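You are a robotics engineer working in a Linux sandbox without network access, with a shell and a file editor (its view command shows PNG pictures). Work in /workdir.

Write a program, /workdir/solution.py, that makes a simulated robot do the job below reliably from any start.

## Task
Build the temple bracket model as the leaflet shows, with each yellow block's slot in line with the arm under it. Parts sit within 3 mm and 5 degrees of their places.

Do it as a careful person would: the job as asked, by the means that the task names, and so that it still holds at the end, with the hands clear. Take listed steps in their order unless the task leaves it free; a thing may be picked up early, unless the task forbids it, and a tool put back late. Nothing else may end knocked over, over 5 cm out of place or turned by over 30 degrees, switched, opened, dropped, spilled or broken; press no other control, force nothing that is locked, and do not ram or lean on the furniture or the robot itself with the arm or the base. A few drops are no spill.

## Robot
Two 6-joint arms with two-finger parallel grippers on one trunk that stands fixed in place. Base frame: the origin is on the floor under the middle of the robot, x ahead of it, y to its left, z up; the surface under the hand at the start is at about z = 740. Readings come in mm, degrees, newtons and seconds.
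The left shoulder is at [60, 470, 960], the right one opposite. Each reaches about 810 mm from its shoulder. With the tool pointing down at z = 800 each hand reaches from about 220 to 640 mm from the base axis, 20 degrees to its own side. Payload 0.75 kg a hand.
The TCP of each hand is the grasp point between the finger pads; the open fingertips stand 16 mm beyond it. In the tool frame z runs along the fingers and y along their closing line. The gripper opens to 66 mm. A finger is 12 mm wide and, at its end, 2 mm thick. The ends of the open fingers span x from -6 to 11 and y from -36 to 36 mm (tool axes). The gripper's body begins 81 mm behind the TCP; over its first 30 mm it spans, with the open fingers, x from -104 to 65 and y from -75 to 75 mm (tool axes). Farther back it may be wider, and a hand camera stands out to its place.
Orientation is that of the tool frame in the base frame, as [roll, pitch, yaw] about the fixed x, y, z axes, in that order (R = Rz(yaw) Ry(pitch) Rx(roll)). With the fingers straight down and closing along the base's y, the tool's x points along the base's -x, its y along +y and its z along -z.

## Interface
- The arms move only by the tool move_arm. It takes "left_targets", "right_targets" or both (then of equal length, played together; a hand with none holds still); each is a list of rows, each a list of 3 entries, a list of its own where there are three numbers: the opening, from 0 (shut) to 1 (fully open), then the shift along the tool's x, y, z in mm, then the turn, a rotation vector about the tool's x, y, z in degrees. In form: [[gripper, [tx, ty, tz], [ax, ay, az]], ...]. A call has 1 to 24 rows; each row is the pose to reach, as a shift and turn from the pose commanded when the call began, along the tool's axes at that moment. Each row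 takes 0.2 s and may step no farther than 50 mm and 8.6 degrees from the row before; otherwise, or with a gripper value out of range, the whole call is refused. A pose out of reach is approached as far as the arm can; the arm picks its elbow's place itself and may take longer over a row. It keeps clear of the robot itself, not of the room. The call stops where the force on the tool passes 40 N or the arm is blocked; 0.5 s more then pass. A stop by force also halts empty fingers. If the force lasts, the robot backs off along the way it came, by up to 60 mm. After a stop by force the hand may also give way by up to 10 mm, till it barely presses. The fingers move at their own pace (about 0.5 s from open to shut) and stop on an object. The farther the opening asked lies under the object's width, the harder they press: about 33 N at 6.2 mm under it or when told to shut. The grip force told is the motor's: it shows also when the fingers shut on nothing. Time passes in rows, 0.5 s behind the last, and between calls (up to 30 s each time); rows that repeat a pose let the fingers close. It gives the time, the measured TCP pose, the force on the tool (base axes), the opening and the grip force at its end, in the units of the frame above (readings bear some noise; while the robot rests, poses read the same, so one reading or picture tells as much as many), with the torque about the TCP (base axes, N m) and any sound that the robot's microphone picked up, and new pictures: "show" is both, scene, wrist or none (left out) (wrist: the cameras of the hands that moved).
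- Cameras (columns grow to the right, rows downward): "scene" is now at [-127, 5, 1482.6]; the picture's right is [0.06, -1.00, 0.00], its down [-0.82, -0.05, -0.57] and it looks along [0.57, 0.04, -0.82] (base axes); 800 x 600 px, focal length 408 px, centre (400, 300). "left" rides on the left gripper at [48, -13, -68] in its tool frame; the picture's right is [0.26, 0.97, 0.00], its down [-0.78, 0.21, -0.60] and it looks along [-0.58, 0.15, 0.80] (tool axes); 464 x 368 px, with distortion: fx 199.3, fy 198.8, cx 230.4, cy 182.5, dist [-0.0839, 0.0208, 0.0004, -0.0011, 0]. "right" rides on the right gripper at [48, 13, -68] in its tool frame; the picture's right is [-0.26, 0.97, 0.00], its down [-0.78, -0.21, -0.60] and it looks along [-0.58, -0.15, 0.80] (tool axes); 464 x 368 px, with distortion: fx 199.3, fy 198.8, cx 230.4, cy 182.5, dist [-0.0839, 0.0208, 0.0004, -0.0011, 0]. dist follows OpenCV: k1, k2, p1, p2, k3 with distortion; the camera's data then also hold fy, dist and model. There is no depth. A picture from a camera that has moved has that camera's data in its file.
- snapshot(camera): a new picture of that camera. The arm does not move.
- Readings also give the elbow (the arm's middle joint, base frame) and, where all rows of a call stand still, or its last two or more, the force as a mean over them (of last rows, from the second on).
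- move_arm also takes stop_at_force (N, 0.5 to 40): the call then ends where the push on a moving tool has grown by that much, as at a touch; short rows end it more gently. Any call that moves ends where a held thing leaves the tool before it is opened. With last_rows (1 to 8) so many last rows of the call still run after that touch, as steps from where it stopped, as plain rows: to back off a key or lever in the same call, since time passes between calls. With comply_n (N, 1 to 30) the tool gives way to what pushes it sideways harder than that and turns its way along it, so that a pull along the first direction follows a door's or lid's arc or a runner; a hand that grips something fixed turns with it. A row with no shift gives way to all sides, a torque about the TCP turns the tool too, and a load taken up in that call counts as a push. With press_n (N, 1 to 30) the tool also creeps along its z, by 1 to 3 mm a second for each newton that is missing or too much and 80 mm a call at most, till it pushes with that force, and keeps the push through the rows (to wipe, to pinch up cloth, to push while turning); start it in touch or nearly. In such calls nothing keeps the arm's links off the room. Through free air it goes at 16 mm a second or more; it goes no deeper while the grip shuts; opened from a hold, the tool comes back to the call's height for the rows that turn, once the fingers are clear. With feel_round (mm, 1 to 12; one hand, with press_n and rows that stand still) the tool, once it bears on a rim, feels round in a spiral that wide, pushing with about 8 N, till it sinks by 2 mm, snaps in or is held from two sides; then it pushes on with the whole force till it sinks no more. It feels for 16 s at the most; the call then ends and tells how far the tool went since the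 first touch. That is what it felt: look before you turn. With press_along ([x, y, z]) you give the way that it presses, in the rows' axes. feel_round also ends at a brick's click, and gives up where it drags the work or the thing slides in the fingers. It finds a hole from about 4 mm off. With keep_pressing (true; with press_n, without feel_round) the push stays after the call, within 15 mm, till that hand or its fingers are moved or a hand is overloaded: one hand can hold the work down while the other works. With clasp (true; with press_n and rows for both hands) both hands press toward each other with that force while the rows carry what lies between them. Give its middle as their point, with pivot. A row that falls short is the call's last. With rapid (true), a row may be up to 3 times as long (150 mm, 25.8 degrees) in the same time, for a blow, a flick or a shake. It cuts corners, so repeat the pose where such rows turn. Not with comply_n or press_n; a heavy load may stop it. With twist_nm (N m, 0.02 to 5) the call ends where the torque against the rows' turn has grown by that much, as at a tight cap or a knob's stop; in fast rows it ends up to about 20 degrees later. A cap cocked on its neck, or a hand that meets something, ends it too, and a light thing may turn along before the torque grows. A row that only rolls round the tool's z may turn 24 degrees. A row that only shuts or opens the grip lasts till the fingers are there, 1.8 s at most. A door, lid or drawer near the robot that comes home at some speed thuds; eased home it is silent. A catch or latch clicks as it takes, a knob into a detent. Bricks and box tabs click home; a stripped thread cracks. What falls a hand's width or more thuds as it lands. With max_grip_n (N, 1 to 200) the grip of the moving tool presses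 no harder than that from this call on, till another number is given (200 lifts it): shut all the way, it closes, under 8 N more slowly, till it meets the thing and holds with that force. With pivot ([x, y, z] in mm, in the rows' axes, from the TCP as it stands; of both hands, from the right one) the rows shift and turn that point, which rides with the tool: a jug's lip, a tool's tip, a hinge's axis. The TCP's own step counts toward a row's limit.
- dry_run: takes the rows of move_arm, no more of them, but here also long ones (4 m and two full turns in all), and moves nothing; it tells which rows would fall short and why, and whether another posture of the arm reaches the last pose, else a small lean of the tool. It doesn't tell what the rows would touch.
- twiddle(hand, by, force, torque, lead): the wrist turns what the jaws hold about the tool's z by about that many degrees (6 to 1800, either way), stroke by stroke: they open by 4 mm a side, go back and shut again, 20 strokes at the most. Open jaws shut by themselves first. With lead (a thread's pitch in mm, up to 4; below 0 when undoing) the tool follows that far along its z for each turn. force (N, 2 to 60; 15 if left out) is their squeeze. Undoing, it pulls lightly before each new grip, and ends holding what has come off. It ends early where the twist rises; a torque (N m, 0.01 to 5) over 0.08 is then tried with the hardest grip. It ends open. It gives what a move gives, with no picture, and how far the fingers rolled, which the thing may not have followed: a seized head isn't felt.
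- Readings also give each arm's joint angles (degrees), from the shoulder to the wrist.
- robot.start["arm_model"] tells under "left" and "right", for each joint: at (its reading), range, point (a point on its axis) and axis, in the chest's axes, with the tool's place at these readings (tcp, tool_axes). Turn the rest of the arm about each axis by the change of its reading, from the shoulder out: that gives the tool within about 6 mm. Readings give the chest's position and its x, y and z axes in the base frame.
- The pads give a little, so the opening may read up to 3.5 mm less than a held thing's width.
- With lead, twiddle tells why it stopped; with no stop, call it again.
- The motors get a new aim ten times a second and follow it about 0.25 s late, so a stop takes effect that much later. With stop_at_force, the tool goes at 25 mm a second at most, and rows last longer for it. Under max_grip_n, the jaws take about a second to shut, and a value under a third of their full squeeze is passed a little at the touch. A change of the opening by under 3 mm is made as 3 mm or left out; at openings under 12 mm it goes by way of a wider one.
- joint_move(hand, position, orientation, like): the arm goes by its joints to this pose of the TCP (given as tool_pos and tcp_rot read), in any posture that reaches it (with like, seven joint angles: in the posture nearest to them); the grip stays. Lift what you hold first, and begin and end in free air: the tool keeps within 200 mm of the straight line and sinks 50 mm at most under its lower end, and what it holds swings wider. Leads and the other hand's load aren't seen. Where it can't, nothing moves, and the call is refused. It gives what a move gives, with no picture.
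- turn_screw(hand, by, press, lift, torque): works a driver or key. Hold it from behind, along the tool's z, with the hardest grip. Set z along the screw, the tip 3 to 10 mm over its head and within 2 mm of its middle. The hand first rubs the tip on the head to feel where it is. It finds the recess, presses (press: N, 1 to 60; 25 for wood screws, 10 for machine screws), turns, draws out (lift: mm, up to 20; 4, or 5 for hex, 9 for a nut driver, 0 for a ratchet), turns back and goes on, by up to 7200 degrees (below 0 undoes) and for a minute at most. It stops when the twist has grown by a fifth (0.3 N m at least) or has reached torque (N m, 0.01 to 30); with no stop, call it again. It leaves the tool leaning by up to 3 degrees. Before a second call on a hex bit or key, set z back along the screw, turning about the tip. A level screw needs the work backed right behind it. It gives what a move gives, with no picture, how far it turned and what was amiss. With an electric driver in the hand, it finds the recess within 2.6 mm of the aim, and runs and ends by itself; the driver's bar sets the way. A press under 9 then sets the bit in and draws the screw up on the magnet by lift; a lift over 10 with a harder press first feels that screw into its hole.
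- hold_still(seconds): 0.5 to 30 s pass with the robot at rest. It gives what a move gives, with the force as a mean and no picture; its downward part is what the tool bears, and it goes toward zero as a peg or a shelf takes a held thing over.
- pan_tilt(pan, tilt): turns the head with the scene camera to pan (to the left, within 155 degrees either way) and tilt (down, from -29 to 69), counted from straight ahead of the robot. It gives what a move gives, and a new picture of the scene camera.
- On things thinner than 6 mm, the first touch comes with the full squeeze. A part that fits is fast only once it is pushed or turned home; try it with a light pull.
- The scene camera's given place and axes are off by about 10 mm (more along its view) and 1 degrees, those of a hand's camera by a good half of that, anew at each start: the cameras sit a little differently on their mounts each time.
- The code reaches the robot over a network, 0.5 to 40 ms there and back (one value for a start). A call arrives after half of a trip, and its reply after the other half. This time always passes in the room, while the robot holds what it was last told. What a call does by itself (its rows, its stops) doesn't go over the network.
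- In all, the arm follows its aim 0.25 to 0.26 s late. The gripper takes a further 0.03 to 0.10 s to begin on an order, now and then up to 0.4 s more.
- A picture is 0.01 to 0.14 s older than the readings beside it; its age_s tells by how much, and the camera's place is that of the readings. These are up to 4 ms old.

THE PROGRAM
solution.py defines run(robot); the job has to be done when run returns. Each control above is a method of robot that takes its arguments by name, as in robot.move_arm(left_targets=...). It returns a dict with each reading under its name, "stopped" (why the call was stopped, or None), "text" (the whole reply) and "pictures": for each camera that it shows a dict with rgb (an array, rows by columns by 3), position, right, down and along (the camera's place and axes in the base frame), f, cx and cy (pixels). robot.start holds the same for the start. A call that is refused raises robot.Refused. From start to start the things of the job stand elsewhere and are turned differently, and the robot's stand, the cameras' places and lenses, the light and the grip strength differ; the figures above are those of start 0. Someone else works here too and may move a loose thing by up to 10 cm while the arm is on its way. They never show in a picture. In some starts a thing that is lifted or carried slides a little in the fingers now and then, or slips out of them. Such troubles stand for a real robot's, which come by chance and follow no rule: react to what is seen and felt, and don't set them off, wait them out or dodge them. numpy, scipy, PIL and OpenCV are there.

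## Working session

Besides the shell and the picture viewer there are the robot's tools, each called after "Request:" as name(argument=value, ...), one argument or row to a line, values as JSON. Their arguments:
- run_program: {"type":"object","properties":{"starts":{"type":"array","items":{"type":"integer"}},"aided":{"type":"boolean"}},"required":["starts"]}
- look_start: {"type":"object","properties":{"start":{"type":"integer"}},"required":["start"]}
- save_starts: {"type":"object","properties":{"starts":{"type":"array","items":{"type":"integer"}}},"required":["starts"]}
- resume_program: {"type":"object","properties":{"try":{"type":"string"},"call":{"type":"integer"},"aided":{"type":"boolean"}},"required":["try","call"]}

Start 0 reads:
clock: 0.0
left_tool_pos: [371.4, 190.7, 999.7]
left_tcp_rot: [179.1, -1.0, 179.8]
left_ft_force: [0.0, 0.5, -0.3]
left_ft_torque: [0.04, -0.01, 0.02]
left_grip_width: 66.0
left_finger_force: 0.1
left_joint angles: [41.9, 13.0, 0.0, 84.5, 0.1, 83.8, 41.6]
left_elbow: [154.1, 385.9, 1239.0]
right_tool_pos: [333.4, -113.7, 1032.5]
right_tcp_rot: [-179.0, -0.9, -179.7]
right_ft_force: [0.1, -0.4, 0.2]
right_ft_torque: [-0.01, -0.02, -0.04]
right_grip_width: 66.0
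right_finger_force: 0.1
right_joint angles: [52.5, 19.0, 0.0, 69.5, 0.1, 92.8, 52.1]
right_elbow: [154.0, -348.0, 1224.1]
chest position: [0.2, -0.1, 960.0]
chest axes: [[1.0, 0.0, 0.0], [0.0, 1.0, 0.0], [0.0, 0.0, 1.0]]
head pan, tilt: [3.6, 55.5]
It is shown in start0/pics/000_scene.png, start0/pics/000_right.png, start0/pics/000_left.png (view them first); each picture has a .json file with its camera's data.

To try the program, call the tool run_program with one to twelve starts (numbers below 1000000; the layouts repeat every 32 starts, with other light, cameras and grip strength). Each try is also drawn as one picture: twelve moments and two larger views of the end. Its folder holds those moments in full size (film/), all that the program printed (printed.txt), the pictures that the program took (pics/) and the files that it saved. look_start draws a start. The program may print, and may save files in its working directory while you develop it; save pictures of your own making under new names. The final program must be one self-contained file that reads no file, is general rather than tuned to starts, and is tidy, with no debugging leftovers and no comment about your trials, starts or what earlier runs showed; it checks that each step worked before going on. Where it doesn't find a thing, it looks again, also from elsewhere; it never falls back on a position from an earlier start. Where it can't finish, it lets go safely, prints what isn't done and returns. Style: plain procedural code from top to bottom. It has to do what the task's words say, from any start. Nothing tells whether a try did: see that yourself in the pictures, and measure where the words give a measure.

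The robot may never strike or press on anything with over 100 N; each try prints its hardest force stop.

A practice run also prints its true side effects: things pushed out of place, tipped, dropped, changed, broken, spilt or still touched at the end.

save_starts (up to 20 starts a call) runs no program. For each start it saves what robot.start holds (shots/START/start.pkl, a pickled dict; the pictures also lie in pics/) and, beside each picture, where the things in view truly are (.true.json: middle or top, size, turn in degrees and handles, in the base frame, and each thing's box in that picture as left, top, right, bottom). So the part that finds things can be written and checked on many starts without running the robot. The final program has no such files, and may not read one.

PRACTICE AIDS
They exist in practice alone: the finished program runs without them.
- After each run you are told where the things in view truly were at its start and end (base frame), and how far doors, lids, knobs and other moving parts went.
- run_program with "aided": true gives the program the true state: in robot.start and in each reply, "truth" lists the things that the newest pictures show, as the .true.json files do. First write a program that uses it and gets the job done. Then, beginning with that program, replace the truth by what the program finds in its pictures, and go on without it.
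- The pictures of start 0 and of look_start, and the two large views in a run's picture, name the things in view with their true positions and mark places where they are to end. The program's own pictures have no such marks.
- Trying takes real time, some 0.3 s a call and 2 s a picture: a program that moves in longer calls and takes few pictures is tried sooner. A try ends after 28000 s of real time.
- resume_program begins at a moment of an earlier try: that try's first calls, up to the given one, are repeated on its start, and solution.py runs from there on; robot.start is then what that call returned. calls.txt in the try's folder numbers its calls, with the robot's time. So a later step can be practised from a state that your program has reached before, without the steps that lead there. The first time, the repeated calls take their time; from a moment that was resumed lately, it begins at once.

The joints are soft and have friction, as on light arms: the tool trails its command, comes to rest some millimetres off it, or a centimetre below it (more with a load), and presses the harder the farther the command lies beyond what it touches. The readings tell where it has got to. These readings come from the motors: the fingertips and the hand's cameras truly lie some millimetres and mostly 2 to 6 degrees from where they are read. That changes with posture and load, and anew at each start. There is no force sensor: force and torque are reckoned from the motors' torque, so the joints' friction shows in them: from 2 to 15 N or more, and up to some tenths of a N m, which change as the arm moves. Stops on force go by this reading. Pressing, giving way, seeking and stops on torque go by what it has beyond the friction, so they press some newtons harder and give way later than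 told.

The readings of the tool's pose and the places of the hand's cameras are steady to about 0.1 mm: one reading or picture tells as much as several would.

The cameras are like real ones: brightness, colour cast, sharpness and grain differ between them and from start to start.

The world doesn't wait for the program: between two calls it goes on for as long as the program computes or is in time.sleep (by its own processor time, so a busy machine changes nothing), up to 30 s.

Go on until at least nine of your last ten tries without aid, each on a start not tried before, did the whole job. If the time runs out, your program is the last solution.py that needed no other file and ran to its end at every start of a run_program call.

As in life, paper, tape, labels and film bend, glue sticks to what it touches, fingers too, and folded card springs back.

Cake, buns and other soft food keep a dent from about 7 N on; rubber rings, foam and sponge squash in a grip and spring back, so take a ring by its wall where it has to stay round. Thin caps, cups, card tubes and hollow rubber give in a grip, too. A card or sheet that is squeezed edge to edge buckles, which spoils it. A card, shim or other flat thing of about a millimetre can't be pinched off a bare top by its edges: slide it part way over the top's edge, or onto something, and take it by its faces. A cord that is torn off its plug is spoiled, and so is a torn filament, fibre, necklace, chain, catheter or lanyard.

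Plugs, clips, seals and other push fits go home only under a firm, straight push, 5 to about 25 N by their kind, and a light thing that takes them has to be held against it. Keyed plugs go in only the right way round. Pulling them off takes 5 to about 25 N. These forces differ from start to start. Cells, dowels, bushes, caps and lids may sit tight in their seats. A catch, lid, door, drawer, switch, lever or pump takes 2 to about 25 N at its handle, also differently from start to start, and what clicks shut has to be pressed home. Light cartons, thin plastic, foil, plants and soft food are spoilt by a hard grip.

```bash
cd /workdir; ls -laR . | head -50; cat start0/pics/*.json; nproc; free -g; python3 -c "import numpy, scipy, cv2, PIL; print(numpy.__version__, scipy.__version__, cv2.__version__)"; python3 --version
```

```text
.:
total 16
drwxr-xr-x  4 agent agent 4096 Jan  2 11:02 .
drwxr-xr-x 22 root  root  4096 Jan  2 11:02 ..
drwxr-xr-x  2 agent agent 4096 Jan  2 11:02 pics
drwxr-xr-x  3 agent agent 4096 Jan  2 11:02 start0

./pics:
total 8
drwxr-xr-x 2 agent agent 4096 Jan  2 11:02 .
drwxr-xr-x 4 agent agent 4096 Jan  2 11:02 ..

./start0:
total 12
drwxr-xr-x 3 agent agent 4096 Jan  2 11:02 .
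drwxr-xr-x 4 agent agent 4096 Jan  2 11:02 ..
drwxr-xr-x 2 agent agent 4096 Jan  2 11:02 pics

./start0/pics:
total 1280
drwxr-xr-x 2 agent agent   4096 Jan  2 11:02 .
drwxr-xr-x 3 agent agent   4096 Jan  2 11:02 ..
-rw-r--r-- 1 agent agent    275 Jan  1  1970 000_left.json
-rw-r--r-- 1 agent agent 241305 Jan  1  1970 000_left.png
-rw-r--r-- 1 agent agent    277 Jan  1  1970 000_right.json
-rw-r--r-- 1 agent agent 264728 Jan  1  1970 000_right.png
-rw-r--r-- 1 agent agent    193 Jan  1  1970 000_scene.json
-rw-r--r-- 1 agent agent 779454 Jan  1  1970 000_scene.png
{"position": [326.1, 179.0, 1067.1], "right": [-0.2512, 0.9677, 0.0205], "down": [0.7868, 0.1918, 0.5867], "along": [0.5638, 0.1635, -0.8096], "f": 199.3, "cx": 230.4, "cy": 182.5, "fy": 198.8, "dist": [-0.0839, 0.0208, 0.0004, -0.0011, 0], "model": "radial", "age_s": 0.029}{"position": [287.2, -100.3, 1100.6], "right": [0.2502, 0.968, -0.0191], "down": [0.7854, -0.1915, 0.5887], "along": [0.5662, -0.1623, -0.8081], "f": 199.3, "cx": 230.4, "cy": 182.5, "fy": 198.8, "dist": [-0.0839, 0.0208, 0.0004, -0.0011, 0], "model": "radial", "age_s": 0.046}{"position": [-127.0, 5.0, 1482.6], "right": [0.0629, -0.998, 0.0], "down": [-0.822, -0.0518, -0.5671], "along": [0.5659, 0.0357, -0.8237], "f": 407.6, "cx": 400.0, "cy": 300.0, "age_s": 0.024}2
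               total        used        free      shared  buff/cache   available
Mem:               3           0           3           0           0           3
Swap:              0           0           0
2.3.5 1.16.1 4.12.0
Python 3.13.15
```

View /workdir/start0/pics/000_scene.png

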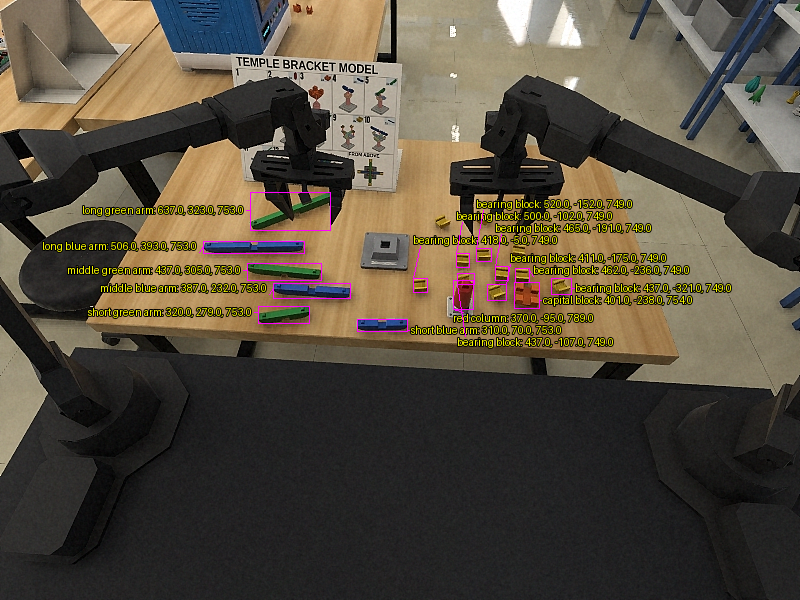

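View /workdir/start0/pics/000_right.png

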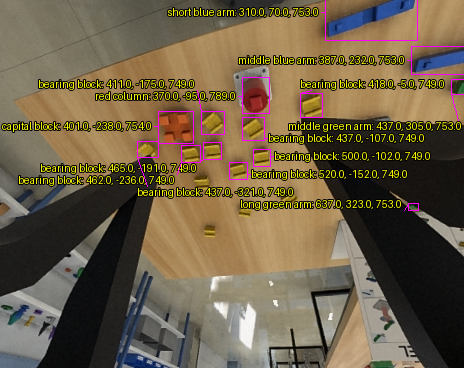

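View /workdir/start0/pics/000_left.png

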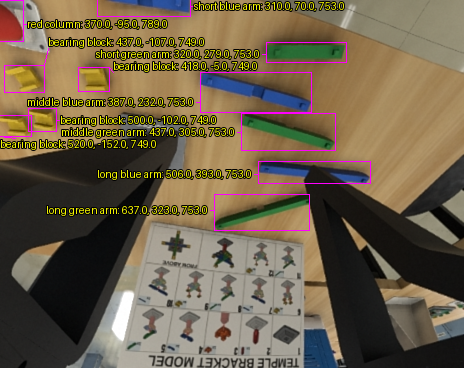

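Request:
save_starts(
  starts=[0,1,2,3,4,5,6,7,8,9,10,11,12,13,14,15,16,17,18,19],
)

```text
shots/0: start.pkl, pics/000_scene.true.json, pics/000_right.true.json, pics/000_left.true.json
shots/1: start.pkl, pics/000_scene.true.json, pics/000_right.true.json, pics/000_left.true.json
shots/2: start.pkl, pics/000_scene.true.json, pics/000_right.true.json, pics/000_left.true.json
shots/3: start.pkl, pics/000_scene.true.json, pics/000_right.true.json, pics/000_left.true.json
shots/4: start.pkl, pics/000_scene.true.json, pics/000_right.true.json, pics/000_left.true.json
shots/5: start.pkl, pics/000_scene.true.json, pics/000_right.true.json, pics/000_left.true.json
shots/6: start.pkl, pics/000_scene.true.json, pics/000_right.true.json, pics/000_left.true.json
shots/7: start.pkl, pics/000_scene.true.json, pics/000_right.true.json, pics/000_left.true.json
shots/8: start.pkl, pics/000_scene.true.json, pics/000_right.true.json, pics/000_left.true.json
shots/9: start.pkl, pics/000_scene.true.json, pics/000_right.true.json, pics/000_left.true.json
shots/10: start.pkl, pics/000_scene.true.json, pics/000_right.true.json, pics/000_left.true.json
shots/11: start.pkl, pics/000_scene.true.json, pics/000_right.true.json, pics/000_left.true.json
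shots/12: start.pkl, pics/000_scene.true.json, pics/000_right.true.json, pics/000_left.true.json
shots/13: start.pkl, pics/000_scene.true.json, pics/000_right.true.json, pics/000_left.true.json
shots/14: start.pkl, pics/000_scene.true.json, pics/000_right.true.json, pics/000_left.true.json
shots/15: start.pkl, pics/000_scene.true.json, pics/000_right.true.json, pics/000_left.true.json
shots/16: start.pkl, pics/000_scene.true.json, pics/000_right.true.json, pics/000_left.true.json
shots/17: start.pkl, pics/000_scene.true.json, pics/000_right.true.json, pics/000_left.true.json
shots/18: start.pkl, pics/000_scene.true.json, pics/000_right.true.json, pics/000_left.true.json
shots/19: start.pkl, pics/000_scene.true.json, pics/000_right.true.json, pics/000_left.true.json
```

Request:
look_start(
  start=1,
)

```text
clock: 0.0
left_tool_pos: [343.2, 82.6, 994.1]
left_tcp_rot: [179.0, -0.8, 179.7]
left_ft_force: [-0.1, 0.0, -0.3]
left_ft_torque: [0.07, 0.0, 0.0]
left_grip_width: 66.0
left_finger_force: 0.0
left_joint angles: [53.8, 25.9, 0.0, 66.0, 0.1, 89.4, 53.5]
left_elbow: [168.9, 321.1, 1204.0]
right_tool_pos: [312.1, -165.5, 1053.2]
right_tcp_rot: [-179.0, -0.8, -179.8]
right_ft_force: [0.6, -0.9, -0.8]
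right_ft_torque: [0.0, -0.02, -0.01]
right_grip_width: 66.0
right_finger_force: 0.0
right_joint angles: [50.4, 7.8, 0.0, 81.5, 0.0, 92.0, 50.1]
right_elbow: [124.0, -393.0, 1248.9]
chest position: [0.1, 0.0, 960.0]
chest axes: [[1.0, 0.0, 0.0], [0.0, 1.0, 0.0], [0.0, 0.0, 1.0]]
head pan, tilt: [-3.6, 43.2]
pictures: runs/002_start1/pics/000_scene.png, runs/002_start1/pics/000_right.png, runs/002_start1/pics/000_left.png
```

```bash
cd /workdir; ls -R shots/0 runs; cat shots/0/pics/000_scene.true.json; echo; python3 -c "
import pickle
d=pickle.load(open('shots/0/start.pkl','rb'))
for k,v in d.items():
    if k=='pictures':
        for c,p in v.items(): print(c,{a:(b if a!='rgb' else b.shape) for a,b in p.items()})
    else: print(k,repr(v))
"
```

```text
runs:
002_start1

runs/002_start1:
pics

runs/002_start1/pics:
000_left.json
000_left.png
000_right.json
000_right.png
000_scene.json
000_scene.png

shots/0:
pics
start.pkl

shots/0/pics:
000_left.json
000_left.png
000_left.true.json
000_right.json
000_right.png
000_right.true.json
000_scene.json
000_scene.png
000_scene.true.json
{"time_s": 0.0, "things": [{"name": "red column", "centre": [370.0, -95.0, 789.0], "size": [34.0, 36.0, 88.0], "yaw": -90.0, "tilt": 0, "foot_top_z": [745.0, 833.0], "box": [453, 280, 473, 309]}, {"name": "capital block", "centre": [401.0, -238.0, 754.0], "size": [48.0, 48.0, 29.0], "yaw": -98.0, "tilt": 0, "foot_top_z": [740.0, 769.0], "box": [514, 282, 539, 308]}, {"name": "short blue arm", "centre": [310.0, 70.0, 753.0], "size": [104.0, 16.0, 26.0], "yaw": -85.0, "tilt": 0, "foot_top_z": [740.0, 766.0], "box": [357, 319, 407, 331]}, {"name": "short green arm", "centre": [320.0, 279.0, 753.0], "size": [104.0, 16.0, 26.0], "yaw": -75.0, "tilt": 0, "foot_top_z": [740.0, 766.0], "box": [258, 306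, 309, 323]}, {"name": "bearing block", "centre": [418.0, -5.0, 749.0], "size": [28.0, 28.0, 18.0], "yaw": -80.0, "tilt": 0, "foot_top_z": [740.0, 758.0], "box": [413, 278, 427, 292]}, {"name": "bearing block", "centre": [411.0, -175.0, 749.0], "size": [28.0, 28.0, 18.0], "yaw": -65.0, "tilt": 0, "foot_top_z": [740.0, 758.0], "box": [487, 284, 506, 300]}, {"name": "bearing block", "centre": [465.0, -191.0, 749.0], "size": [28.0, 28.0, 18.0], "yaw": -95.0, "tilt": 0, "foot_top_z": [740.0, 758.0], "box": [495, 266, 508, 280]}, {"name": "bearing block", "centre": [462.0, -236.0, 749.0], "size": [28.0, 28.0, 18.0], "yaw": -92.0, "tilt": 0, "foot_top_z": [740.0, 758.0], "box": [515, 268, 529, 282]}, {"name": "middle blue arm", "centre": [387.0, 232.0, 753.0], "size": [168.0, 16.0, 26.0], "yaw": -91.0, "tilt": 0, "foot_top_z": [740.0, 766.0], "box": [273, 283, 350, 298]}, {"name": "middle green arm", "centre": [437.0, 305.0, 753.0], "size": [168.0, 16.0, 26.0], "yaw": -93.0, "tilt": 0, "foot_top_z": [740.0, 766.0], "box": [247, 263, 321, 280]}, {"name": "bearing block", "centre": [500.0, -102.0, 749.0], "size": [28.0, 28.0, 18.0], "yaw": -91.0, "tilt": 0, "foot_top_z": [740.0, 758.0], "box": [456, 253, 469, 267]}, {"name": "bearing block", "centre": [520.0, -152.0, 749.0], "size": [28.0, 28.0, 18.0], "yaw": -84.0, "tilt": 0, "foot_top_z": [740.0, 758.0], "box": [476, 248, 491, 261]}, {"name": "bearing block", "centre": [437.0, -107.0, 749.0], "size": [28.0, 28.0, 18.0], "yaw": -66.0, "tilt": 0, "foot_top_z": [740.0, 758.0], "box": [457, 273, 474, 284]}, {"name": "bearing block", "centre": [437.0, -321.0, 749.0], "size": [28.0, 28.0, 18.0], "yaw": -68.0, "tilt": 0, "foot_top_z": [740.0, 758.0], "box": [551, 278, 571, 294]}, {"name": "long blue arm", "centre": [506.0, 393.0, 753.0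], "size": [232.0, 16.0, 26.0], "yaw": -85.0, "tilt": 0, "foot_top_z": [740.0, 766.0], "box": [203, 241, 304, 253]}, {"name": "long green arm", "centre": [637.0, 323.0, 753.0], "size": [232.0, 16.0, 26.0], "yaw": -55.0, "tilt": 0, "foot_top_z": [740.0, 766.0], "box": [250, 192, 330, 230]}]}
stopped None
text 'clock: 0.0\nleft_tool_pos: [371.4, 190.7, 999.7]\nleft_tcp_rot: [179.1, -1.0, 179.8]\nleft_ft_force: [0.0, 0.5, -0.3]\nleft_ft_torque: [0.04, -0.01, 0.02]\nleft_grip_width: 66.0\nleft_finger_force: 0.1\nleft_joint angles: [41.9, 13.0, 0.0, 84.5, 0.1, 83.8, 41.6]\nleft_elbow: [154.1, 385.9, 1239.0]\nright_tool_pos: [333.4, -113.7, 1032.5]\nright_tcp_rot: [-179.0, -0.9, -179.7]\nright_ft_force: [0.1, -0.4, 0.2]\nright_ft_torque: [-0.01, -0.02, -0.04]\nright_grip_width: 66.0\nright_finger_force: 0.1\nright_joint angles: [52.5, 19.0, 0.0, 69.5, 0.1, 92.8, 52.1]\nright_elbow: [154.0, -348.0, 1224.1]\nchest position: [0.2, -0.1, 960.0]\nchest axes: [[1.0, 0.0, 0.0], [0.0, 1.0, 0.0], [0.0, 0.0, 1.0]]\nhead pan, tilt: [3.6, 55.5]'
clock 0.0
left_tool_pos [371.4, 190.7, 999.7]
left_tcp_rot [179.1, -1.0, 179.8]
left_ft_force [0.0, 0.5, -0.3]
left_ft_torque [0.04, -0.01, 0.02]
left_grip_width 66.0
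left_finger_force 0.1
left_joint angles [41.9, 13.0, 0.0, 84.5, 0.1, 83.8, 41.6]
left_elbow [154.1, 385.9, 1239.0]
right_tool_pos [333.4, -113.7, 1032.5]
right_tcp_rot [-179.0, -0.9, -179.7]
right_ft_force [0.1, -0.4, 0.2]
right_ft_torque [-0.01, -0.02, -0.04]
right_grip_width 66.0
right_finger_force 0.1
right_joint angles [52.5, 19.0, 0.0, 69.5, 0.1, 92.8, 52.1]
right_elbow [154.0, -348.0, 1224.1]
chest position [0.2, -0.1, 960.0]
chest axes [[1.0, 0.0, 0.0], [0.0, 1.0, 0.0], [0.0, 0.0, 1.0]]
head pan, tilt [3.6, 55.5]
scene {'position': array([-127. ,    5. , 1482.6]), 'right': array([ 0.0629, -0.998 ,  0.    ]), 'down': array([-0.822 , -0.0518, -0.5671]), 'along': array([ 0.5659,  0.0357, -0.8237]), 'f': 407.6, 'cx': 400.0, 'cy': 300.0, 'age_s': 0.024, 'rgb': (600, 800, 3)}
right {'position': array([ 287.2, -100.3, 1100.6]), 'right': array([ 0.2502,  0.968 , -0.0191]), 'down': array([ 0.7854, -0.1915,  0.5887]), 'along': array([ 0.5662, -0.1623, -0.8081]), 'f': 199.3, 'cx': 230.4, 'cy': 182.5, 'fy': 198.8, 'dist': array([-0.0839,  0.0208,  0.0004, -0.0011,  0.    ]), 'model': 'radial', 'age_s': 0.046, 'rgb': (368, 464, 3)}
left {'position': array([ 326.1,  179. , 1067.1]), 'right': array([-0.2512,  0.9677,  0.0205]), 'down': array([0.7868, 0.1918, 0.5867]), 'along': array([ 0.5638,  0.1635, -0.8096]), 'f': 199.3, 'cx': 230.4, 'cy': 182.5, 'fy': 198.8, 'dist': array([-0.0839,  0.0208,  0.0004, -0.0011,  0.    ]), 'model': 'radial', 'age_s': 0.029, 'rgb': (368, 464, 3)}
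arm_model {'left': {'at': [41.87, 13.02, 0.0, 84.52, 0.05, 83.85, 41.56], 'range': [[-175.0, 175.0], [-104.0, 70.0], [0.0, 0.0], [2.0, 178.0], [-175.0, 175.0], [-105.0, 126.0], [-175.0, 175.0]], 'point': [[60.0, 470.0, -48.0], [60.0, 470.0, 0.0], [60.0, 470.0, 0.0], [153.5, 386.2, 278.9], [301.2, 253.8, 252.6], [375.0, 187.7, 239.5], [373.1, 189.3, 134.8]], 'axis': [[0.0, 0.0, -1.0], [0.6674, 0.7447, 0.0], [0.0, 0.0, 0.0], [0.6674, 0.7447, 0.0], [-0.7383, 0.6616, 0.1311], [0.6673, 0.7448, -0.0009], [0.0185, -0.0154, 0.9997]], 'slides': [False, False, False, False, False, False, False], 'tcp': [371.4, 190.8, 39.8], 'tool_axes': [[-0.9998, 0.0043, 0.0178], [0.0045, 0.9999, 0.0154], [-0.0178, 0.0154, -0.9997]]}, 'right': {'at': [52.47, 19.01, 0.0, 69.49, 0.11, 92.85, 52.09], 'range': [[-175.0, 175.0], [-104.0, 70.0], [0.0, 0.0], [2.0, 178.0], [-175.0, 175.0], [-105.0, 126.0], [-175.0, 175.0]], 'point': [[60.0, -470.0, -48.1], [60.0, -470.0, 0.0], [60.0, -470.0, 0.0], [153.8, -347.9, 264.3], [275.6, -189.3, 269.5], [336.5, -110.0, 272.1], [334.8, -111.9, 167.4]], 'axis': [[0.0, 0.0, 1.0], [-0.793, 0.6092, 0.0], [0.0, 0.0, 0.0], [-0.793, 0.6092, 0.0], [0.609, 0.7928, 0.0262], [-0.7931, 0.6091, 0.002], [-0.0158, -0.0174, -0.9997]], 'slides': [False, False, False, False, False, False, False], 'tcp': [333.4, -113.5, 72.4], 'tool_axes': [[-0.9999, -0.0059, 0.0151], [-0.0061, 0.9998, -0.0173], [-0.015, -0.0174, -0.9997]]}}
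```

View /workdir/runs/002_start1/pics/000_scene.png

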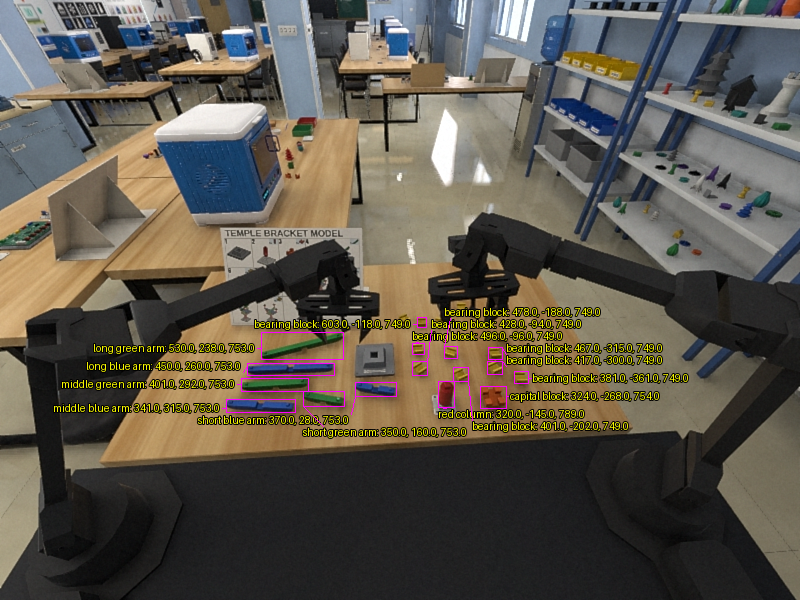

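```bash
cd /workdir; python3 -c "
import json,glob,pickle
from PIL import Image
ims=[]
for s in range(20):
    T={}
    for c in ['scene','left','right']:
        for t in json.load(open(f'shots/{s}/pics/000_{c}.true.json'))['things']:
            T[(t['name'],tuple(t['centre']))]=t
    d=pickle.load(open(f'shots/{s}/start.pkl','rb'))
    print(s, d['head pan, tilt'], d['pictures']['scene']['f'], d['pictures']['left']['f'], d['pictures']['right']['f'], sum(k[0]=='bearing block' for k in T), set(k[0] for k in T if 'arm' not in k[0]))
    if s<6:
        for k in sorted(T): print('   ',k,T[k]['yaw'],T[k]['size'])
    ims.append(Image.fromarray(d['pictures']['scene']['rgb']))
W=Image.new('RGB',(1600,1500))
for i,im in enumerate(ims):
    W.paste(im.resize((400,300)),((i%4)*400,(i//4)*300))
W.save('pics/all.png')
"
```

```text
0 [3.6, 55.5] 407.6 199.3 199.3 8 {'capital block', 'red column', 'bearing block'}
    ('bearing block', (411.0, -175.0, 749.0)) -65.0 [28.0, 28.0, 18.0]
    ('bearing block', (418.0, -5.0, 749.0)) -80.0 [28.0, 28.0, 18.0]
    ('bearing block', (437.0, -321.0, 749.0)) -68.0 [28.0, 28.0, 18.0]
    ('bearing block', (437.0, -107.0, 749.0)) -66.0 [28.0, 28.0, 18.0]
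    ('bearing block', (462.0, -236.0, 749.0)) -92.0 [28.0, 28.0, 18.0]
    ('bearing block', (465.0, -191.0, 749.0)) -95.0 [28.0, 28.0, 18.0]
    ('bearing block', (500.0, -102.0, 749.0)) -91.0 [28.0, 28.0, 18.0]
    ('bearing block', (520.0, -152.0, 749.0)) -84.0 [28.0, 28.0, 18.0]
    ('capital block', (401.0, -238.0, 754.0)) -98.0 [48.0, 48.0, 29.0]
    ('long blue arm', (506.0, 393.0, 753.0)) -85.0 [232.0, 16.0, 26.0]
    ('long green arm', (637.0, 323.0, 753.0)) -55.0 [232.0, 16.0, 26.0]
    ('middle blue arm', (387.0, 232.0, 753.0)) -91.0 [168.0, 16.0, 26.0]
    ('middle green arm', (437.0, 305.0, 753.0)) -93.0 [168.0, 16.0, 26.0]
    ('red column', (370.0, -95.0, 789.0)) -90.0 [34.0, 36.0, 88.0]
    ('short blue arm', (310.0, 70.0, 753.0)) -85.0 [104.0, 16.0, 26.0]
    ('short green arm', (320.0, 279.0, 753.0)) -75.0 [104.0, 16.0, 26.0]
1 [-3.6, 43.2] 328.2 199.3 199.3 8 {'capital block', 'red column', 'bearing block'}
    ('bearing block', (381.0, -361.0, 749.0)) -93.0 [28.0, 28.0, 18.0]
    ('bearing block', (401.0, -202.0, 749.0)) -68.0 [28.0, 28.0, 18.0]
    ('bearing block', (417.0, -300.0, 749.0)) -67.0 [28.0, 28.0, 18.0]
    ('bearing block', (428.0, -94.0, 749.0)) -58.0 [28.0, 28.0, 18.0]
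    ('bearing block', (467.0, -315.0, 749.0)) -89.0 [28.0, 28.0, 18.0]
    ('bearing block', (478.0, -188.0, 749.0)) -115.0 [28.0, 28.0, 18.0]
    ('bearing block', (496.0, -96.0, 749.0)) -87.0 [28.0, 28.0, 18.0]
    ('bearing block', (603.0, -118.0, 749.0)) -94.0 [28.0, 28.0, 18.0]
    ('capital block', (324.0, -268.0, 754.0)) -88.0 [48.0, 48.0, 29.0]
    ('long blue arm', (450.0, 260.0, 753.0)) -91.0 [232.0, 16.0, 26.0]
    ('long green arm', (530.0, 238.0, 753.0)) -75.0 [232.0, 16.0, 26.0]
    ('middle blue arm', (341.0, 315.0, 753.0)) -97.0 [168.0, 16.0, 26.0]
    ('middle green arm', (401.0, 292.0, 753.0)) -90.0 [168.0, 16.0, 26.0]
    ('red column', (320.0, -145.0, 789.0)) -90.0 [34.0, 36.0, 88.0]
    ('short blue arm', (370.0, 28.0, 753.0)) -104.0 [104.0, 16.0, 26.0]
    ('short green arm', (350.0, 160.0, 753.0)) -104.0 [104.0, 16.0, 26.0]
2 [-3.7, 58.0] 337.0 199.3 199.3 8 {'capital block', 'red column', 'bearing block'}
    ('bearing block', (324.0, -445.0, 749.0)) -65.0 [28.0, 28.0, 18.0]
    ('bearing block', (381.0, -320.0, 749.0)) -109.0 [28.0, 28.0, 18.0]
    ('bearing block', (387.0, -456.0, 749.0)) -92.0 [28.0, 28.0, 18.0]
    ('bearing block', (410.0, -376.0, 749.0)) -103.0 [28.0, 28.0, 18.0]
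    ('bearing block', (426.0, -222.0, 749.0)) -82.0 [28.0, 28.0, 18.0]
    ('bearing block', (442.0, -326.0, 749.0)) -97.0 [28.0, 28.0, 18.0]
    ('bearing block', (590.0, -242.0, 749.0)) -105.0 [28.0, 28.0, 18.0]
    ('bearing block', (596.0, -324.0, 749.0)) -81.0 [28.0, 28.0, 18.0]
    ('capital block', (293.0, -370.0, 754.0)) -98.0 [48.0, 48.0, 29.0]
    ('long blue arm', (466.0, 187.0, 753.0)) -96.0 [232.0, 16.0, 26.0]
    ('long green arm', (537.0, 232.0, 753.0)) -84.0 [232.0, 16.0, 26.0]
    ('middle blue arm', (345.0, 161.0, 753.0)) -90.0 [168.0, 16.0, 26.0]
    ('middle green arm', (399.0, 135.0, 753.0)) -102.0 [168.0, 16.0, 26.0]
    ('red column', (320.0, -245.0, 789.0)) -90.0 [34.0, 36.0, 88.0]
    ('short blue arm', (284.0, 18.0, 753.0)) -85.0 [104.0, 16.0, 26.0]
    ('short green arm', (260.0, 144.0, 753.0)) -89.0 [104.0, 16.0, 26.0]
3 [-3.0, 42.8] 366.6 199.3 199.3 8 {'capital block', 'red column', 'bearing block'}
    ('bearing block', (385.0, -35.0, 749.0)) -85.0 [28.0, 28.0, 18.0]
    ('bearing block', (409.0, -262.0, 749.0)) -77.0 [28.0, 28.0, 18.0]
    ('bearing block', (434.0, -120.0, 749.0)) -77.0 [28.0, 28.0, 18.0]
    ('bearing block', (457.0, -231.0, 749.0)) -101.0 [28.0, 28.0, 18.0]
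    ('bearing block', (484.0, -147.0, 749.0)) -94.0 [28.0, 28.0, 18.0]
    ('bearing block', (570.0, -327.0, 749.0)) -97.0 [28.0, 28.0, 18.0]
    ('bearing block', (628.0, -60.0, 749.0)) -91.0 [28.0, 28.0, 18.0]
    ('bearing block', (636.0, -149.0, 749.0)) -115.0 [28.0, 28.0, 18.0]
    ('capital block', (371.0, -190.0, 754.0)) -78.0 [48.0, 48.0, 29.0]
    ('long blue arm', (493.0, 294.0, 753.0)) -93.0 [232.0, 16.0, 26.0]
    ('long green arm', (559.0, 317.0, 753.0)) -98.0 [232.0, 16.0, 26.0]
    ('middle blue arm', (399.0, 346.0, 753.0)) -97.0 [168.0, 16.0, 26.0]
    ('middle green arm', (447.0, 358.0, 753.0)) -87.0 [168.0, 16.0, 26.0]
    ('red column', (370.0, -95.0, 789.0)) -90.0 [34.0, 36.0, 88.0]
    ('short blue arm', (431.0, 167.0, 753.0)) -89.0 [104.0, 16.0, 26.0]
    ('short green arm', (340.0, 313.0, 753.0)) -99.0 [104.0, 16.0, 26.0]
4 [7.5, 40.9] 365.6 199.3 199.3 8 {'capital block', 'red column', 'bearing block'}
    ('bearing block', (389.0, -308.0, 749.0)) -101.0 [28.0, 28.0, 18.0]
    ('bearing block', (438.0, -76.0, 749.0)) -122.0 [28.0, 28.0, 18.0]
    ('bearing block', (454.0, -146.0, 749.0)) -88.0 [28.0, 28.0, 18.0]
    ('bearing block', (476.0, -266.0, 749.0)) -60.0 [28.0, 28.0, 18.0]
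    ('bearing block', (533.0, -185.0, 749.0)) -57.0 [28.0, 28.0, 18.0]
    ('bearing block', (539.0, -105.0, 749.0)) -89.0 [28.0, 28.0, 18.0]
    ('bearing block', (551.0, -20.0, 749.0)) -126.0 [28.0, 28.0, 18.0]
    ('bearing block', (633.0, -58.0, 749.0)) -72.0 [28.0, 28.0, 18.0]
    ('capital block', (398.0, -217.0, 754.0)) -118.0 [48.0, 48.0, 29.0]
    ('long blue arm', (503.0, 350.0, 753.0)) -90.0 [232.0, 16.0, 26.0]
    ('long green arm', (538.0, 396.0, 753.0)) -89.0 [232.0, 16.0, 26.0]
    ('middle blue arm', (397.0, 313.0, 753.0)) -94.0 [168.0, 16.0, 26.0]
    ('middle green arm', (444.0, 322.0, 753.0)) -86.0 [168.0, 16.0, 26.0]
    ('red column', (370.0, -95.0, 789.0)) -90.0 [34.0, 36.0, 88.0]
    ('short blue arm', (378.0, 28.0, 753.0)) -78.0 [104.0, 16.0, 26.0]
    ('short green arm', (345.0, 312.0, 753.0)) -94.0 [104.0, 16.0, 26.0]
5 [-3.6, 47.4] 318.5 199.3 199.3 8 {'capital block', 'red column', 'bearing block'}
    ('bearing block', (362.0, -301.0, 749.0)) -92.0 [28.0, 28.0, 18.0]
    ('bearing block', (367.0, -15.0, 749.0)) -102.0 [28.0, 28.0, 18.0]
    ('bearing block', (422.0, -238.0, 749.0)) -81.0 [28.0, 28.0, 18.0]
    ('bearing block', (435.0, -101.0, 749.0)) -53.0 [28.0, 28.0, 18.0]
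    ('bearing block', (440.0, -152.0, 749.0)) -85.0 [28.0, 28.0, 18.0]
    ('bearing block', (472.0, -359.0, 749.0)) -101.0 [28.0, 28.0, 18.0]
    ('bearing block', (552.0, -90.0, 749.0)) -122.0 [28.0, 28.0, 18.0]
    ('bearing block', (590.0, -244.0, 749.0)) -69.0 [28.0, 28.0, 18.0]
    ('capital block', (350.0, -224.0, 754.0)) -102.0 [48.0, 48.0, 29.0]
    ('long blue arm', (443.0, 297.0, 753.0)) -95.0 [232.0, 16.0, 26.0]
    ('long green arm', (512.0, 340.0, 753.0)) -103.0 [232.0, 16.0, 26.0]
    ('middle blue arm', (339.0, 283.0, 753.0)) -92.0 [168.0, 16.0, 26.0]
    ('middle green arm', (393.0, 186.0, 753.0)) -96.0 [168.0, 16.0, 26.0]
    ('red column', (320.0, -145.0, 789.0)) -90.0 [34.0, 36.0, 88.0]
    ('short blue arm', (302.0, 41.0, 753.0)) -98.0 [104.0, 16.0, 26.0]
    ('short green arm', (260.0, 243.0, 753.0)) -90.0 [104.0, 16.0, 26.0]
6 [-0.6, 56.1] 376.8 199.3 199.3 8 {'capital block', 'red column', 'bearing block'}
7 [-9.5, 64.4] 303.8 199.3 199.3 8 {'capital block', 'red column', 'bearing block'}
8 [1.0, 55.7] 351.8 199.3 199.3 8 {'capital block', 'red column', 'bearing block'}
9 [13.1, 46.6] 402.2 199.3 199.3 8 {'capital block', 'red column', 'bearing block'}
10 [0.8, 48.4] 338.0 199.3 199.3 8 {'capital block', 'red column', 'bearing block'}
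11 [0.3, 44.1] 409.6 199.3 199.3 8 {'capital block', 'red column', 'bearing block'}
12 [9.1, 61.6] 333.9 199.3 199.3 8 {'capital block', 'red column', 'bearing block'}
13 [-10.5, 49.9] 344.5 199.3 199.3 8 {'capital block', 'red column', 'bearing block'}
14 [1.6, 54.9] 309.3 199.3 199.3 8 {'capital block', 'red column', 'bearing block'}
15 [4.3, 61.3] 361.8 199.3 199.3 8 {'capital block', 'red column', 'bearing block'}
16 [12.8, 45.1] 304.5 199.3 199.3 8 {'capital block', 'red column', 'bearing block'}
17 [-9.1, 47.7] 372.4 199.3 199.3 8 {'capital block', 'red column', 'bearing block'}
18 [4.2, 60.5] 384.6 199.3 199.3 8 {'capital block', 'red column', 'bearing block'}
19 [10.9, 52.8] 385.1 199.3 199.3 8 {'capital block', 'red column', 'bearing block'}
```

View /workdir/pics/all.png

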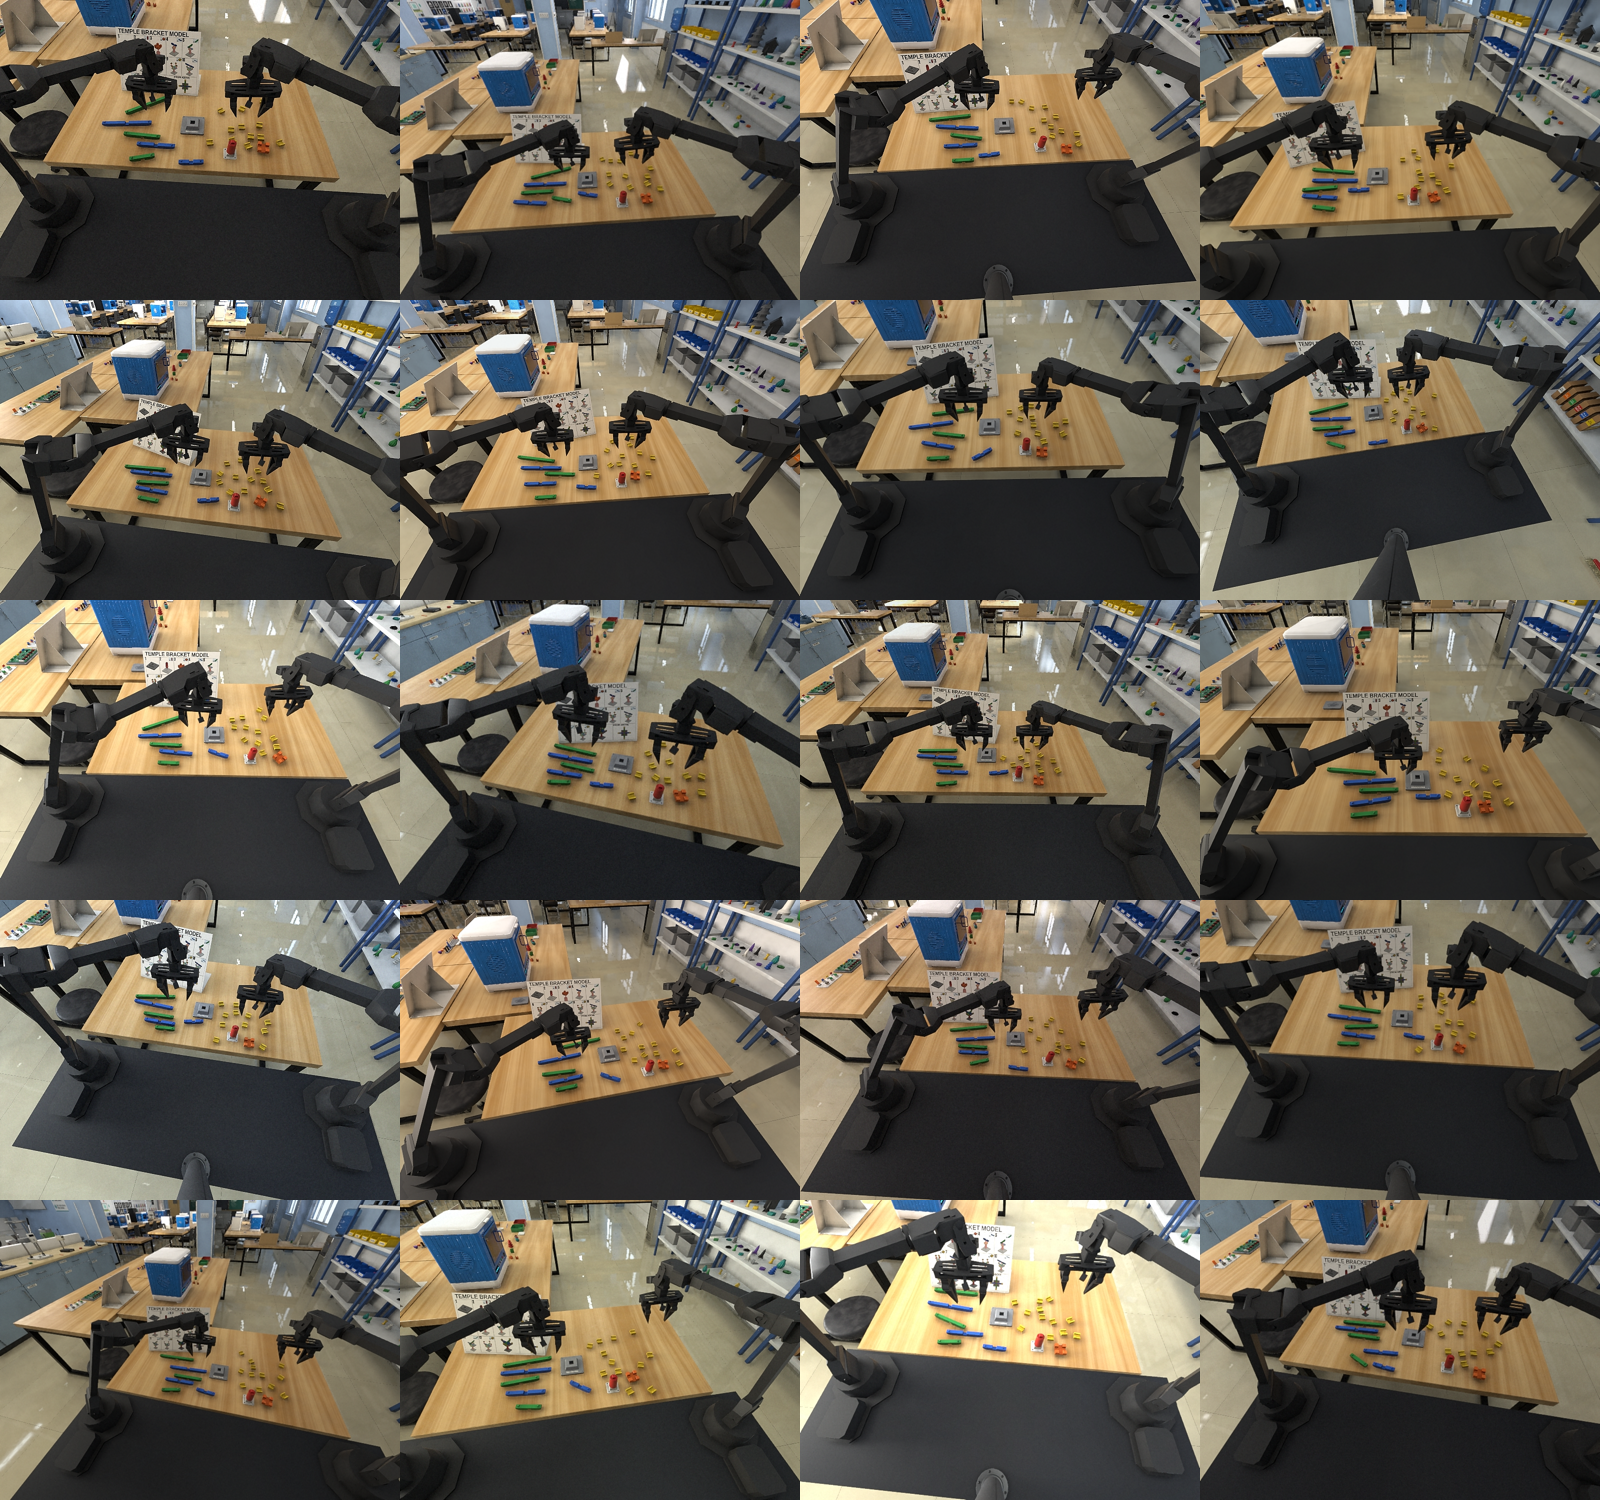

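```bash
mkdir -p /workdir/dev; cd /workdir; cat > dev/head0.py <<'EOF'
import numpy as np, pickle, time
from scipy.spatial.transform import Rotation as Rot
def rpy(a): return Rot.from_euler('xyz',a,degrees=True).as_matrix()
def rv(v): return Rot.from_rotvec(v,degrees=True).as_matrix()
def torv(R): return Rot.from_matrix(R).as_rotvec(degrees=True)
DOWN=np.diag([-1.,1,-1])
S={}
LOG=[]
def init(robot):
    S['r']=robot
    st=robot.start
    S['last']=st
    for h in ('left','right'):
        S[h]=dict(p=np.array(st[h+'_tool_pos'],float),R=rpy(st[h+'_tcp_rot']),g=st[h+'_grip_width']/66)
def note(tag,res):
    S['last']=res
    LOG.append((tag,{h:dict(S[h]) for h in ('left','right')},res))
def meas(h):
    r=S['last']; return np.array(r[h+'_tool_pos'],float),rpy(r[h+'_tcp_rot'])
def go(h,p=None,R=None,g=None,show=None,step=40,ast=8,tag='',hold=0,**kw):
    c=S[h]
    p=c['p'] if p is None else np.array(p,float); R=c['R'] if R is None else R; g=c['g'] if g is None else g
    while True:
        d=c['R'].T@(p-c['p']); a=torv(c['R'].T@R)
        n=max(1,int(np.ceil(max(np.linalg.norm(d)/step,np.linalg.norm(a)/ast))))
        m=min(n,24-hold)
        rows=[[float(g),(d*k/n).tolist(),(a*k/n).tolist()] for k in range(1,m+1)]
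        if m==n: rows+= [rows[-1]]*hold
        k=dict(kw)
        if show and m==n: k['show']=show
        res=S['r'].move_arm(**{h+'_targets':rows},**k)
        c['p']=c['p']+c['R']@(d*m/n); c['R']=c['R']@rv(a*m/n); c['g']=g
        note(tag,res)
        if m==n or res['stopped']: break
    mp,mR=meas(h)
    print(tag,h,'cmd',c['p'].round(1),'err',(mp-c['p']).round(1),torv(mR@c['R'].T).round(1),'F',res[h+'_ft_force'],'w',res[h+'_grip_width'],res['stopped'],'t',res['clock'])
    return res
def save(): pickle.dump(LOG,open('log.pkl','wb'))
def Rz(a): return rv([0,0,a])
def Ry(a): return rv([0,a,0])
def Rx(a): return rv([a,0,0])
EOF
cat dev/head0.py > solution.py; cat >> solution.py <<'EOF'
def run(robot):
    init(robot)
    print([k for k in dir(robot) if not k.startswith('_')])
    print(robot.start.get('truth'))
    go('left',[300,450,1000],DOWN)
    r=go('right',[300,-400,1000],DOWN)
    print(r['text'])
    r=robot.pan_tilt(pan=15,tilt=36); note('pt',r); print(r['text'])
    r=robot.pan_tilt(pan=0,tilt=52); note('pt',r)
    # leaflet
    for y in (310,230,150):
        for z in (930,850):
            go('left',[600,y,z],Ry(-35)@DOWN,show='wrist',tag='leaf')
    go('left',[480,60,900],DOWN,show='wrist',tag='base')
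    go('left',[480,60,820],DOWN,show='wrist',tag='base')
    go('left',[400,232,900],DOWN,tag='arm')
    go('left',[387,232,800],DOWN,show='wrist',tag='arm')
    go('left',[310,70,850],DOWN,tag='arm')
    go('left',[310,70,795],DOWN,show='wrist',tag='arm')
    go('left',[310,279,850],DOWN,tag='arm')
    go('left',[320,279,795],DOWN,show='wrist',tag='arm')
    go('left',[300,450,1000],DOWN)
    go('right',[401,-238,900],DOWN)
    go('right',[401,-238,800],DOWN,show='wrist',tag='cap')
    go('right',[437,-321,790],DOWN,show='wrist',tag='blk')
    go('right',[437,-321,900],DOWN,tag='blk')
    go('right',[370,-95,900],DOWN,tag='col')
    go('right',[370,-95,865],DOWN,show='wrist',tag='col')
    save()
EOF
```

```text
(no output)
```

Request:
run_program(
  starts=[0],
  aided=true,
)

```text
start 0: the program ran to its end; ended at 34 s after 25 calls; force stops 0; side effects: none; picture: runs/003_start0/film.png
truly, at the start (base frame, mm): red column middle [370.0, -95.0, 789.0], turned -90.0 degrees; capital block middle [401.0, -238.0, 754.0], turned -98.0 degrees; short blue arm middle [310.0, 70.0, 753.0], turned -85.0 degrees; short green arm middle [320.0, 279.0, 753.0], turned -75.0 degrees; bearing block middle [418.0, -5.0, 749.0], turned -80.0 degrees; bearing block middle [411.0, -175.0, 749.0], turned -65.0 degrees; bearing block middle [465.0, -191.0, 749.0], turned -95.0 degrees; bearing block middle [462.0, -236.0, 749.0], turned -92.0 degrees; middle blue arm middle [387.0, 232.0, 753.0], turned -91.0 degrees; middle green arm middle [437.0, 305.0, 753.0], turned -93.0 degrees; bearing block middle [500.0, -102.0, 749.0], turned -91.0 degrees; bearing block middle [520.0, -152.0, 749.0], turned -84.0 degrees; bearing block middle [437.0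, -107.0, 749.0], turned -66.0 degrees; bearing block middle [437.0, -321.0, 749.0], turned -68.0 degrees; long blue arm middle [506.0, 393.0, 753.0], turned -85.0 degrees; long green arm middle [637.0, 323.0, 753.0], turned -55.0 degrees
truly, at the end (base frame, mm): red column middle [370.0, -95.0, 789.0], turned -90.0 degrees; capital block middle [401.0, -238.0, 754.0], turned -98.0 degrees; short blue arm middle [310.0, 70.0, 753.0], turned -85.0 degrees; short green arm middle [320.0, 279.0, 753.0], turned -75.0 degrees; bearing block middle [418.0, -5.0, 749.0], turned -80.0 degrees; bearing block middle [411.0, -175.0, 749.0], turned -65.0 degrees; bearing block middle [465.0, -191.0, 749.0], turned -95.0 degrees; bearing block middle [462.0, -236.0, 749.0], turned -92.0 degrees; middle blue arm middle [387.0, 232.0, 753.0], turned -91.0 degrees; middle green arm middle [437.0, 305.0, 753.0], turned -93.0 degrees; bearing block middle [500.0, -102.0, 749.0], turned -91.0 degrees; bearing block middle [520.0, -152.0, 749.0], turned -84.0 degrees; bearing block middle [437.0, -107.0, 749.0], turned -66.0 degrees; bearing block middle [437.0, -321.0, 749.0], turned -68.0 degrees; long blue arm middle [506.0, 393.0, 753.0], turned -85.0 degrees; long green arm middle [637.0, 323.0, 753.0], turned -55.0 degrees

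right_finger_force: 0.0
right_joint angles: [16.1, -19.0, 0.0, 121.0, 0.6, 78.1, 16.0]
right_elbow: [20.0, -481.1, 1263.0]
chest position: [0.2, -0.1, 960.0]
chest axes: [[1.0, 0.0, 0.0], [0.0, 1.0, 0.0], [0.0, 0.0, 1.0]]
head pan, tilt: [14.9, 36.1]
leaf left cmd [600. 310. 930.] err [-5.3  3.2 -2.9] [-0.2  0.9  0. ] F [-7.6, 3.5, -0.2] w 66.0 None t 8.9
leaf left cmd [600. 310. 850.] err [0.8 0.9 6.1] [-0.6 -0.3  0.1] F [2.0, 0.6, 2.7] w 66.0 None t 9.8
leaf left cmd [600. 230. 930.] err [ -5.9   0.9 -12.8] [ 0.5  1.2 -0.3] F [-1.9, 2.0, -3.3] w 66.0 None t 10.9
leaf left cmd [600. 230. 850.] err [-0.2 -2.2  4.9] [-0.5 -0.3  0.1] F [2.6, -0.3, 2.9] w 66.0 None t 11.9
leaf left cmd [600. 150. 930.] err [-1.3  0.6 -0.8] [-0.1  0.2  0. ] F [-10.1, 7.4, -0.5] w 66.0 None t 13.0
leaf left cmd [600. 150. 850.] err [ 2.4 -2.7  6.9] [-0.4 -0.2 -0.1] F [2.4, -1.2, 2.0] w 66.0 None t 13.9
base left cmd [480.  60. 900.] err [ 0.5 -1.5  1.9] [ 0.3 -0.4 -0.1] F [-6.7, 6.6, 0.2] w 66.0 None t 15.4
base left cmd [480.  60. 820.] err [-2.  -1.4 -4.6] [ 0.4  0.3 -0.2] F [8.8, -8.5, -0.4] w 66.0 None t 16.4
arm left cmd [400. 232. 900.] err [ 3.1 -2.  -4. ] [ 0.1  0.4 -0. ] F [6.2, -5.4, -0.2] w 66.0 None t 18.1
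arm left cmd [387. 232. 800.] err [ 5.8 -2.8  7.8] [-0.6 -0.6 -0.2] F [1.0, 0.2, 2.7] w 66.0 None t 19.2
arm left cmd [310.  70. 850.] err [-0.8  1.6 -0.1] [ 0.1 -0.1 -0.5] F [-4.6, 7.6, -0.1] w 66.0 None t 20.8
arm left cmd [310.  70. 795.] err [ 2.2 -2.7  4.1] [-0.5 -0.5 -0.4] F [1.1, -1.6, 2.1] w 66.0 None t 21.7
arm left cmd [310. 279. 850.] err [ 3.  -3.2 -1.8] [-0.2 -0.1 -0. ] F [4.7, -4.2, -2.1] w 66.0 None t 23.4
arm left cmd [320. 279. 795.] err [ 3.3 -4.2  4.4] [-0.7 -0.7 -0.1] F [1.4, -0.8, 1.6] w 66.0 None t 24.3
 left cmd [ 300.  450. 1000.] err [-3.4 -1.1 -3.6] [-0.7  0.7  0. ] F [-0.3, -0.4, -3.7] w 66.0 None t 26.3
 right cmd [ 401. -238.  900.] err [-4.  -1.4  2.6] [ 0.3  0.5 -0. ] F [-5.4, -4.7, 0.2] w 66.0 None t 28.0
cap right cmd [ 401. -238.  800.] err [0.3 1.9 9.5] [ 0.7 -0.2  0. ] F [0.6, 0.8, 1.7] w 66.0 None t 29.1
blk right cmd [ 437. -321.  790.] err [-0.4  5.4  6.1] [ 0.7 -0.3 -0.2] F [0.5, 1.1, 1.9] w 66.0 None t 30.2
blk right cmd [ 437. -321.  900.] err [-2.9  2.8 -9.1] [ 0.1  1.3 -0.1] F [-0.1, 0.6, -3.5] w 66.0 None t 31.4
col right cmd [370. -95. 900.] err [-1.4 -1.8  0.5] [0.1 0.2 0.3] F [-5.6, -6.9, -0.2] w 66.0 None t 33.1
col right cmd [370. -95. 865.] err [0.4 0.5 5.1] [ 0.4 -0.2  0.2] F [1.0, -0.1, 2.8] w 66.0 None t 33.8
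```

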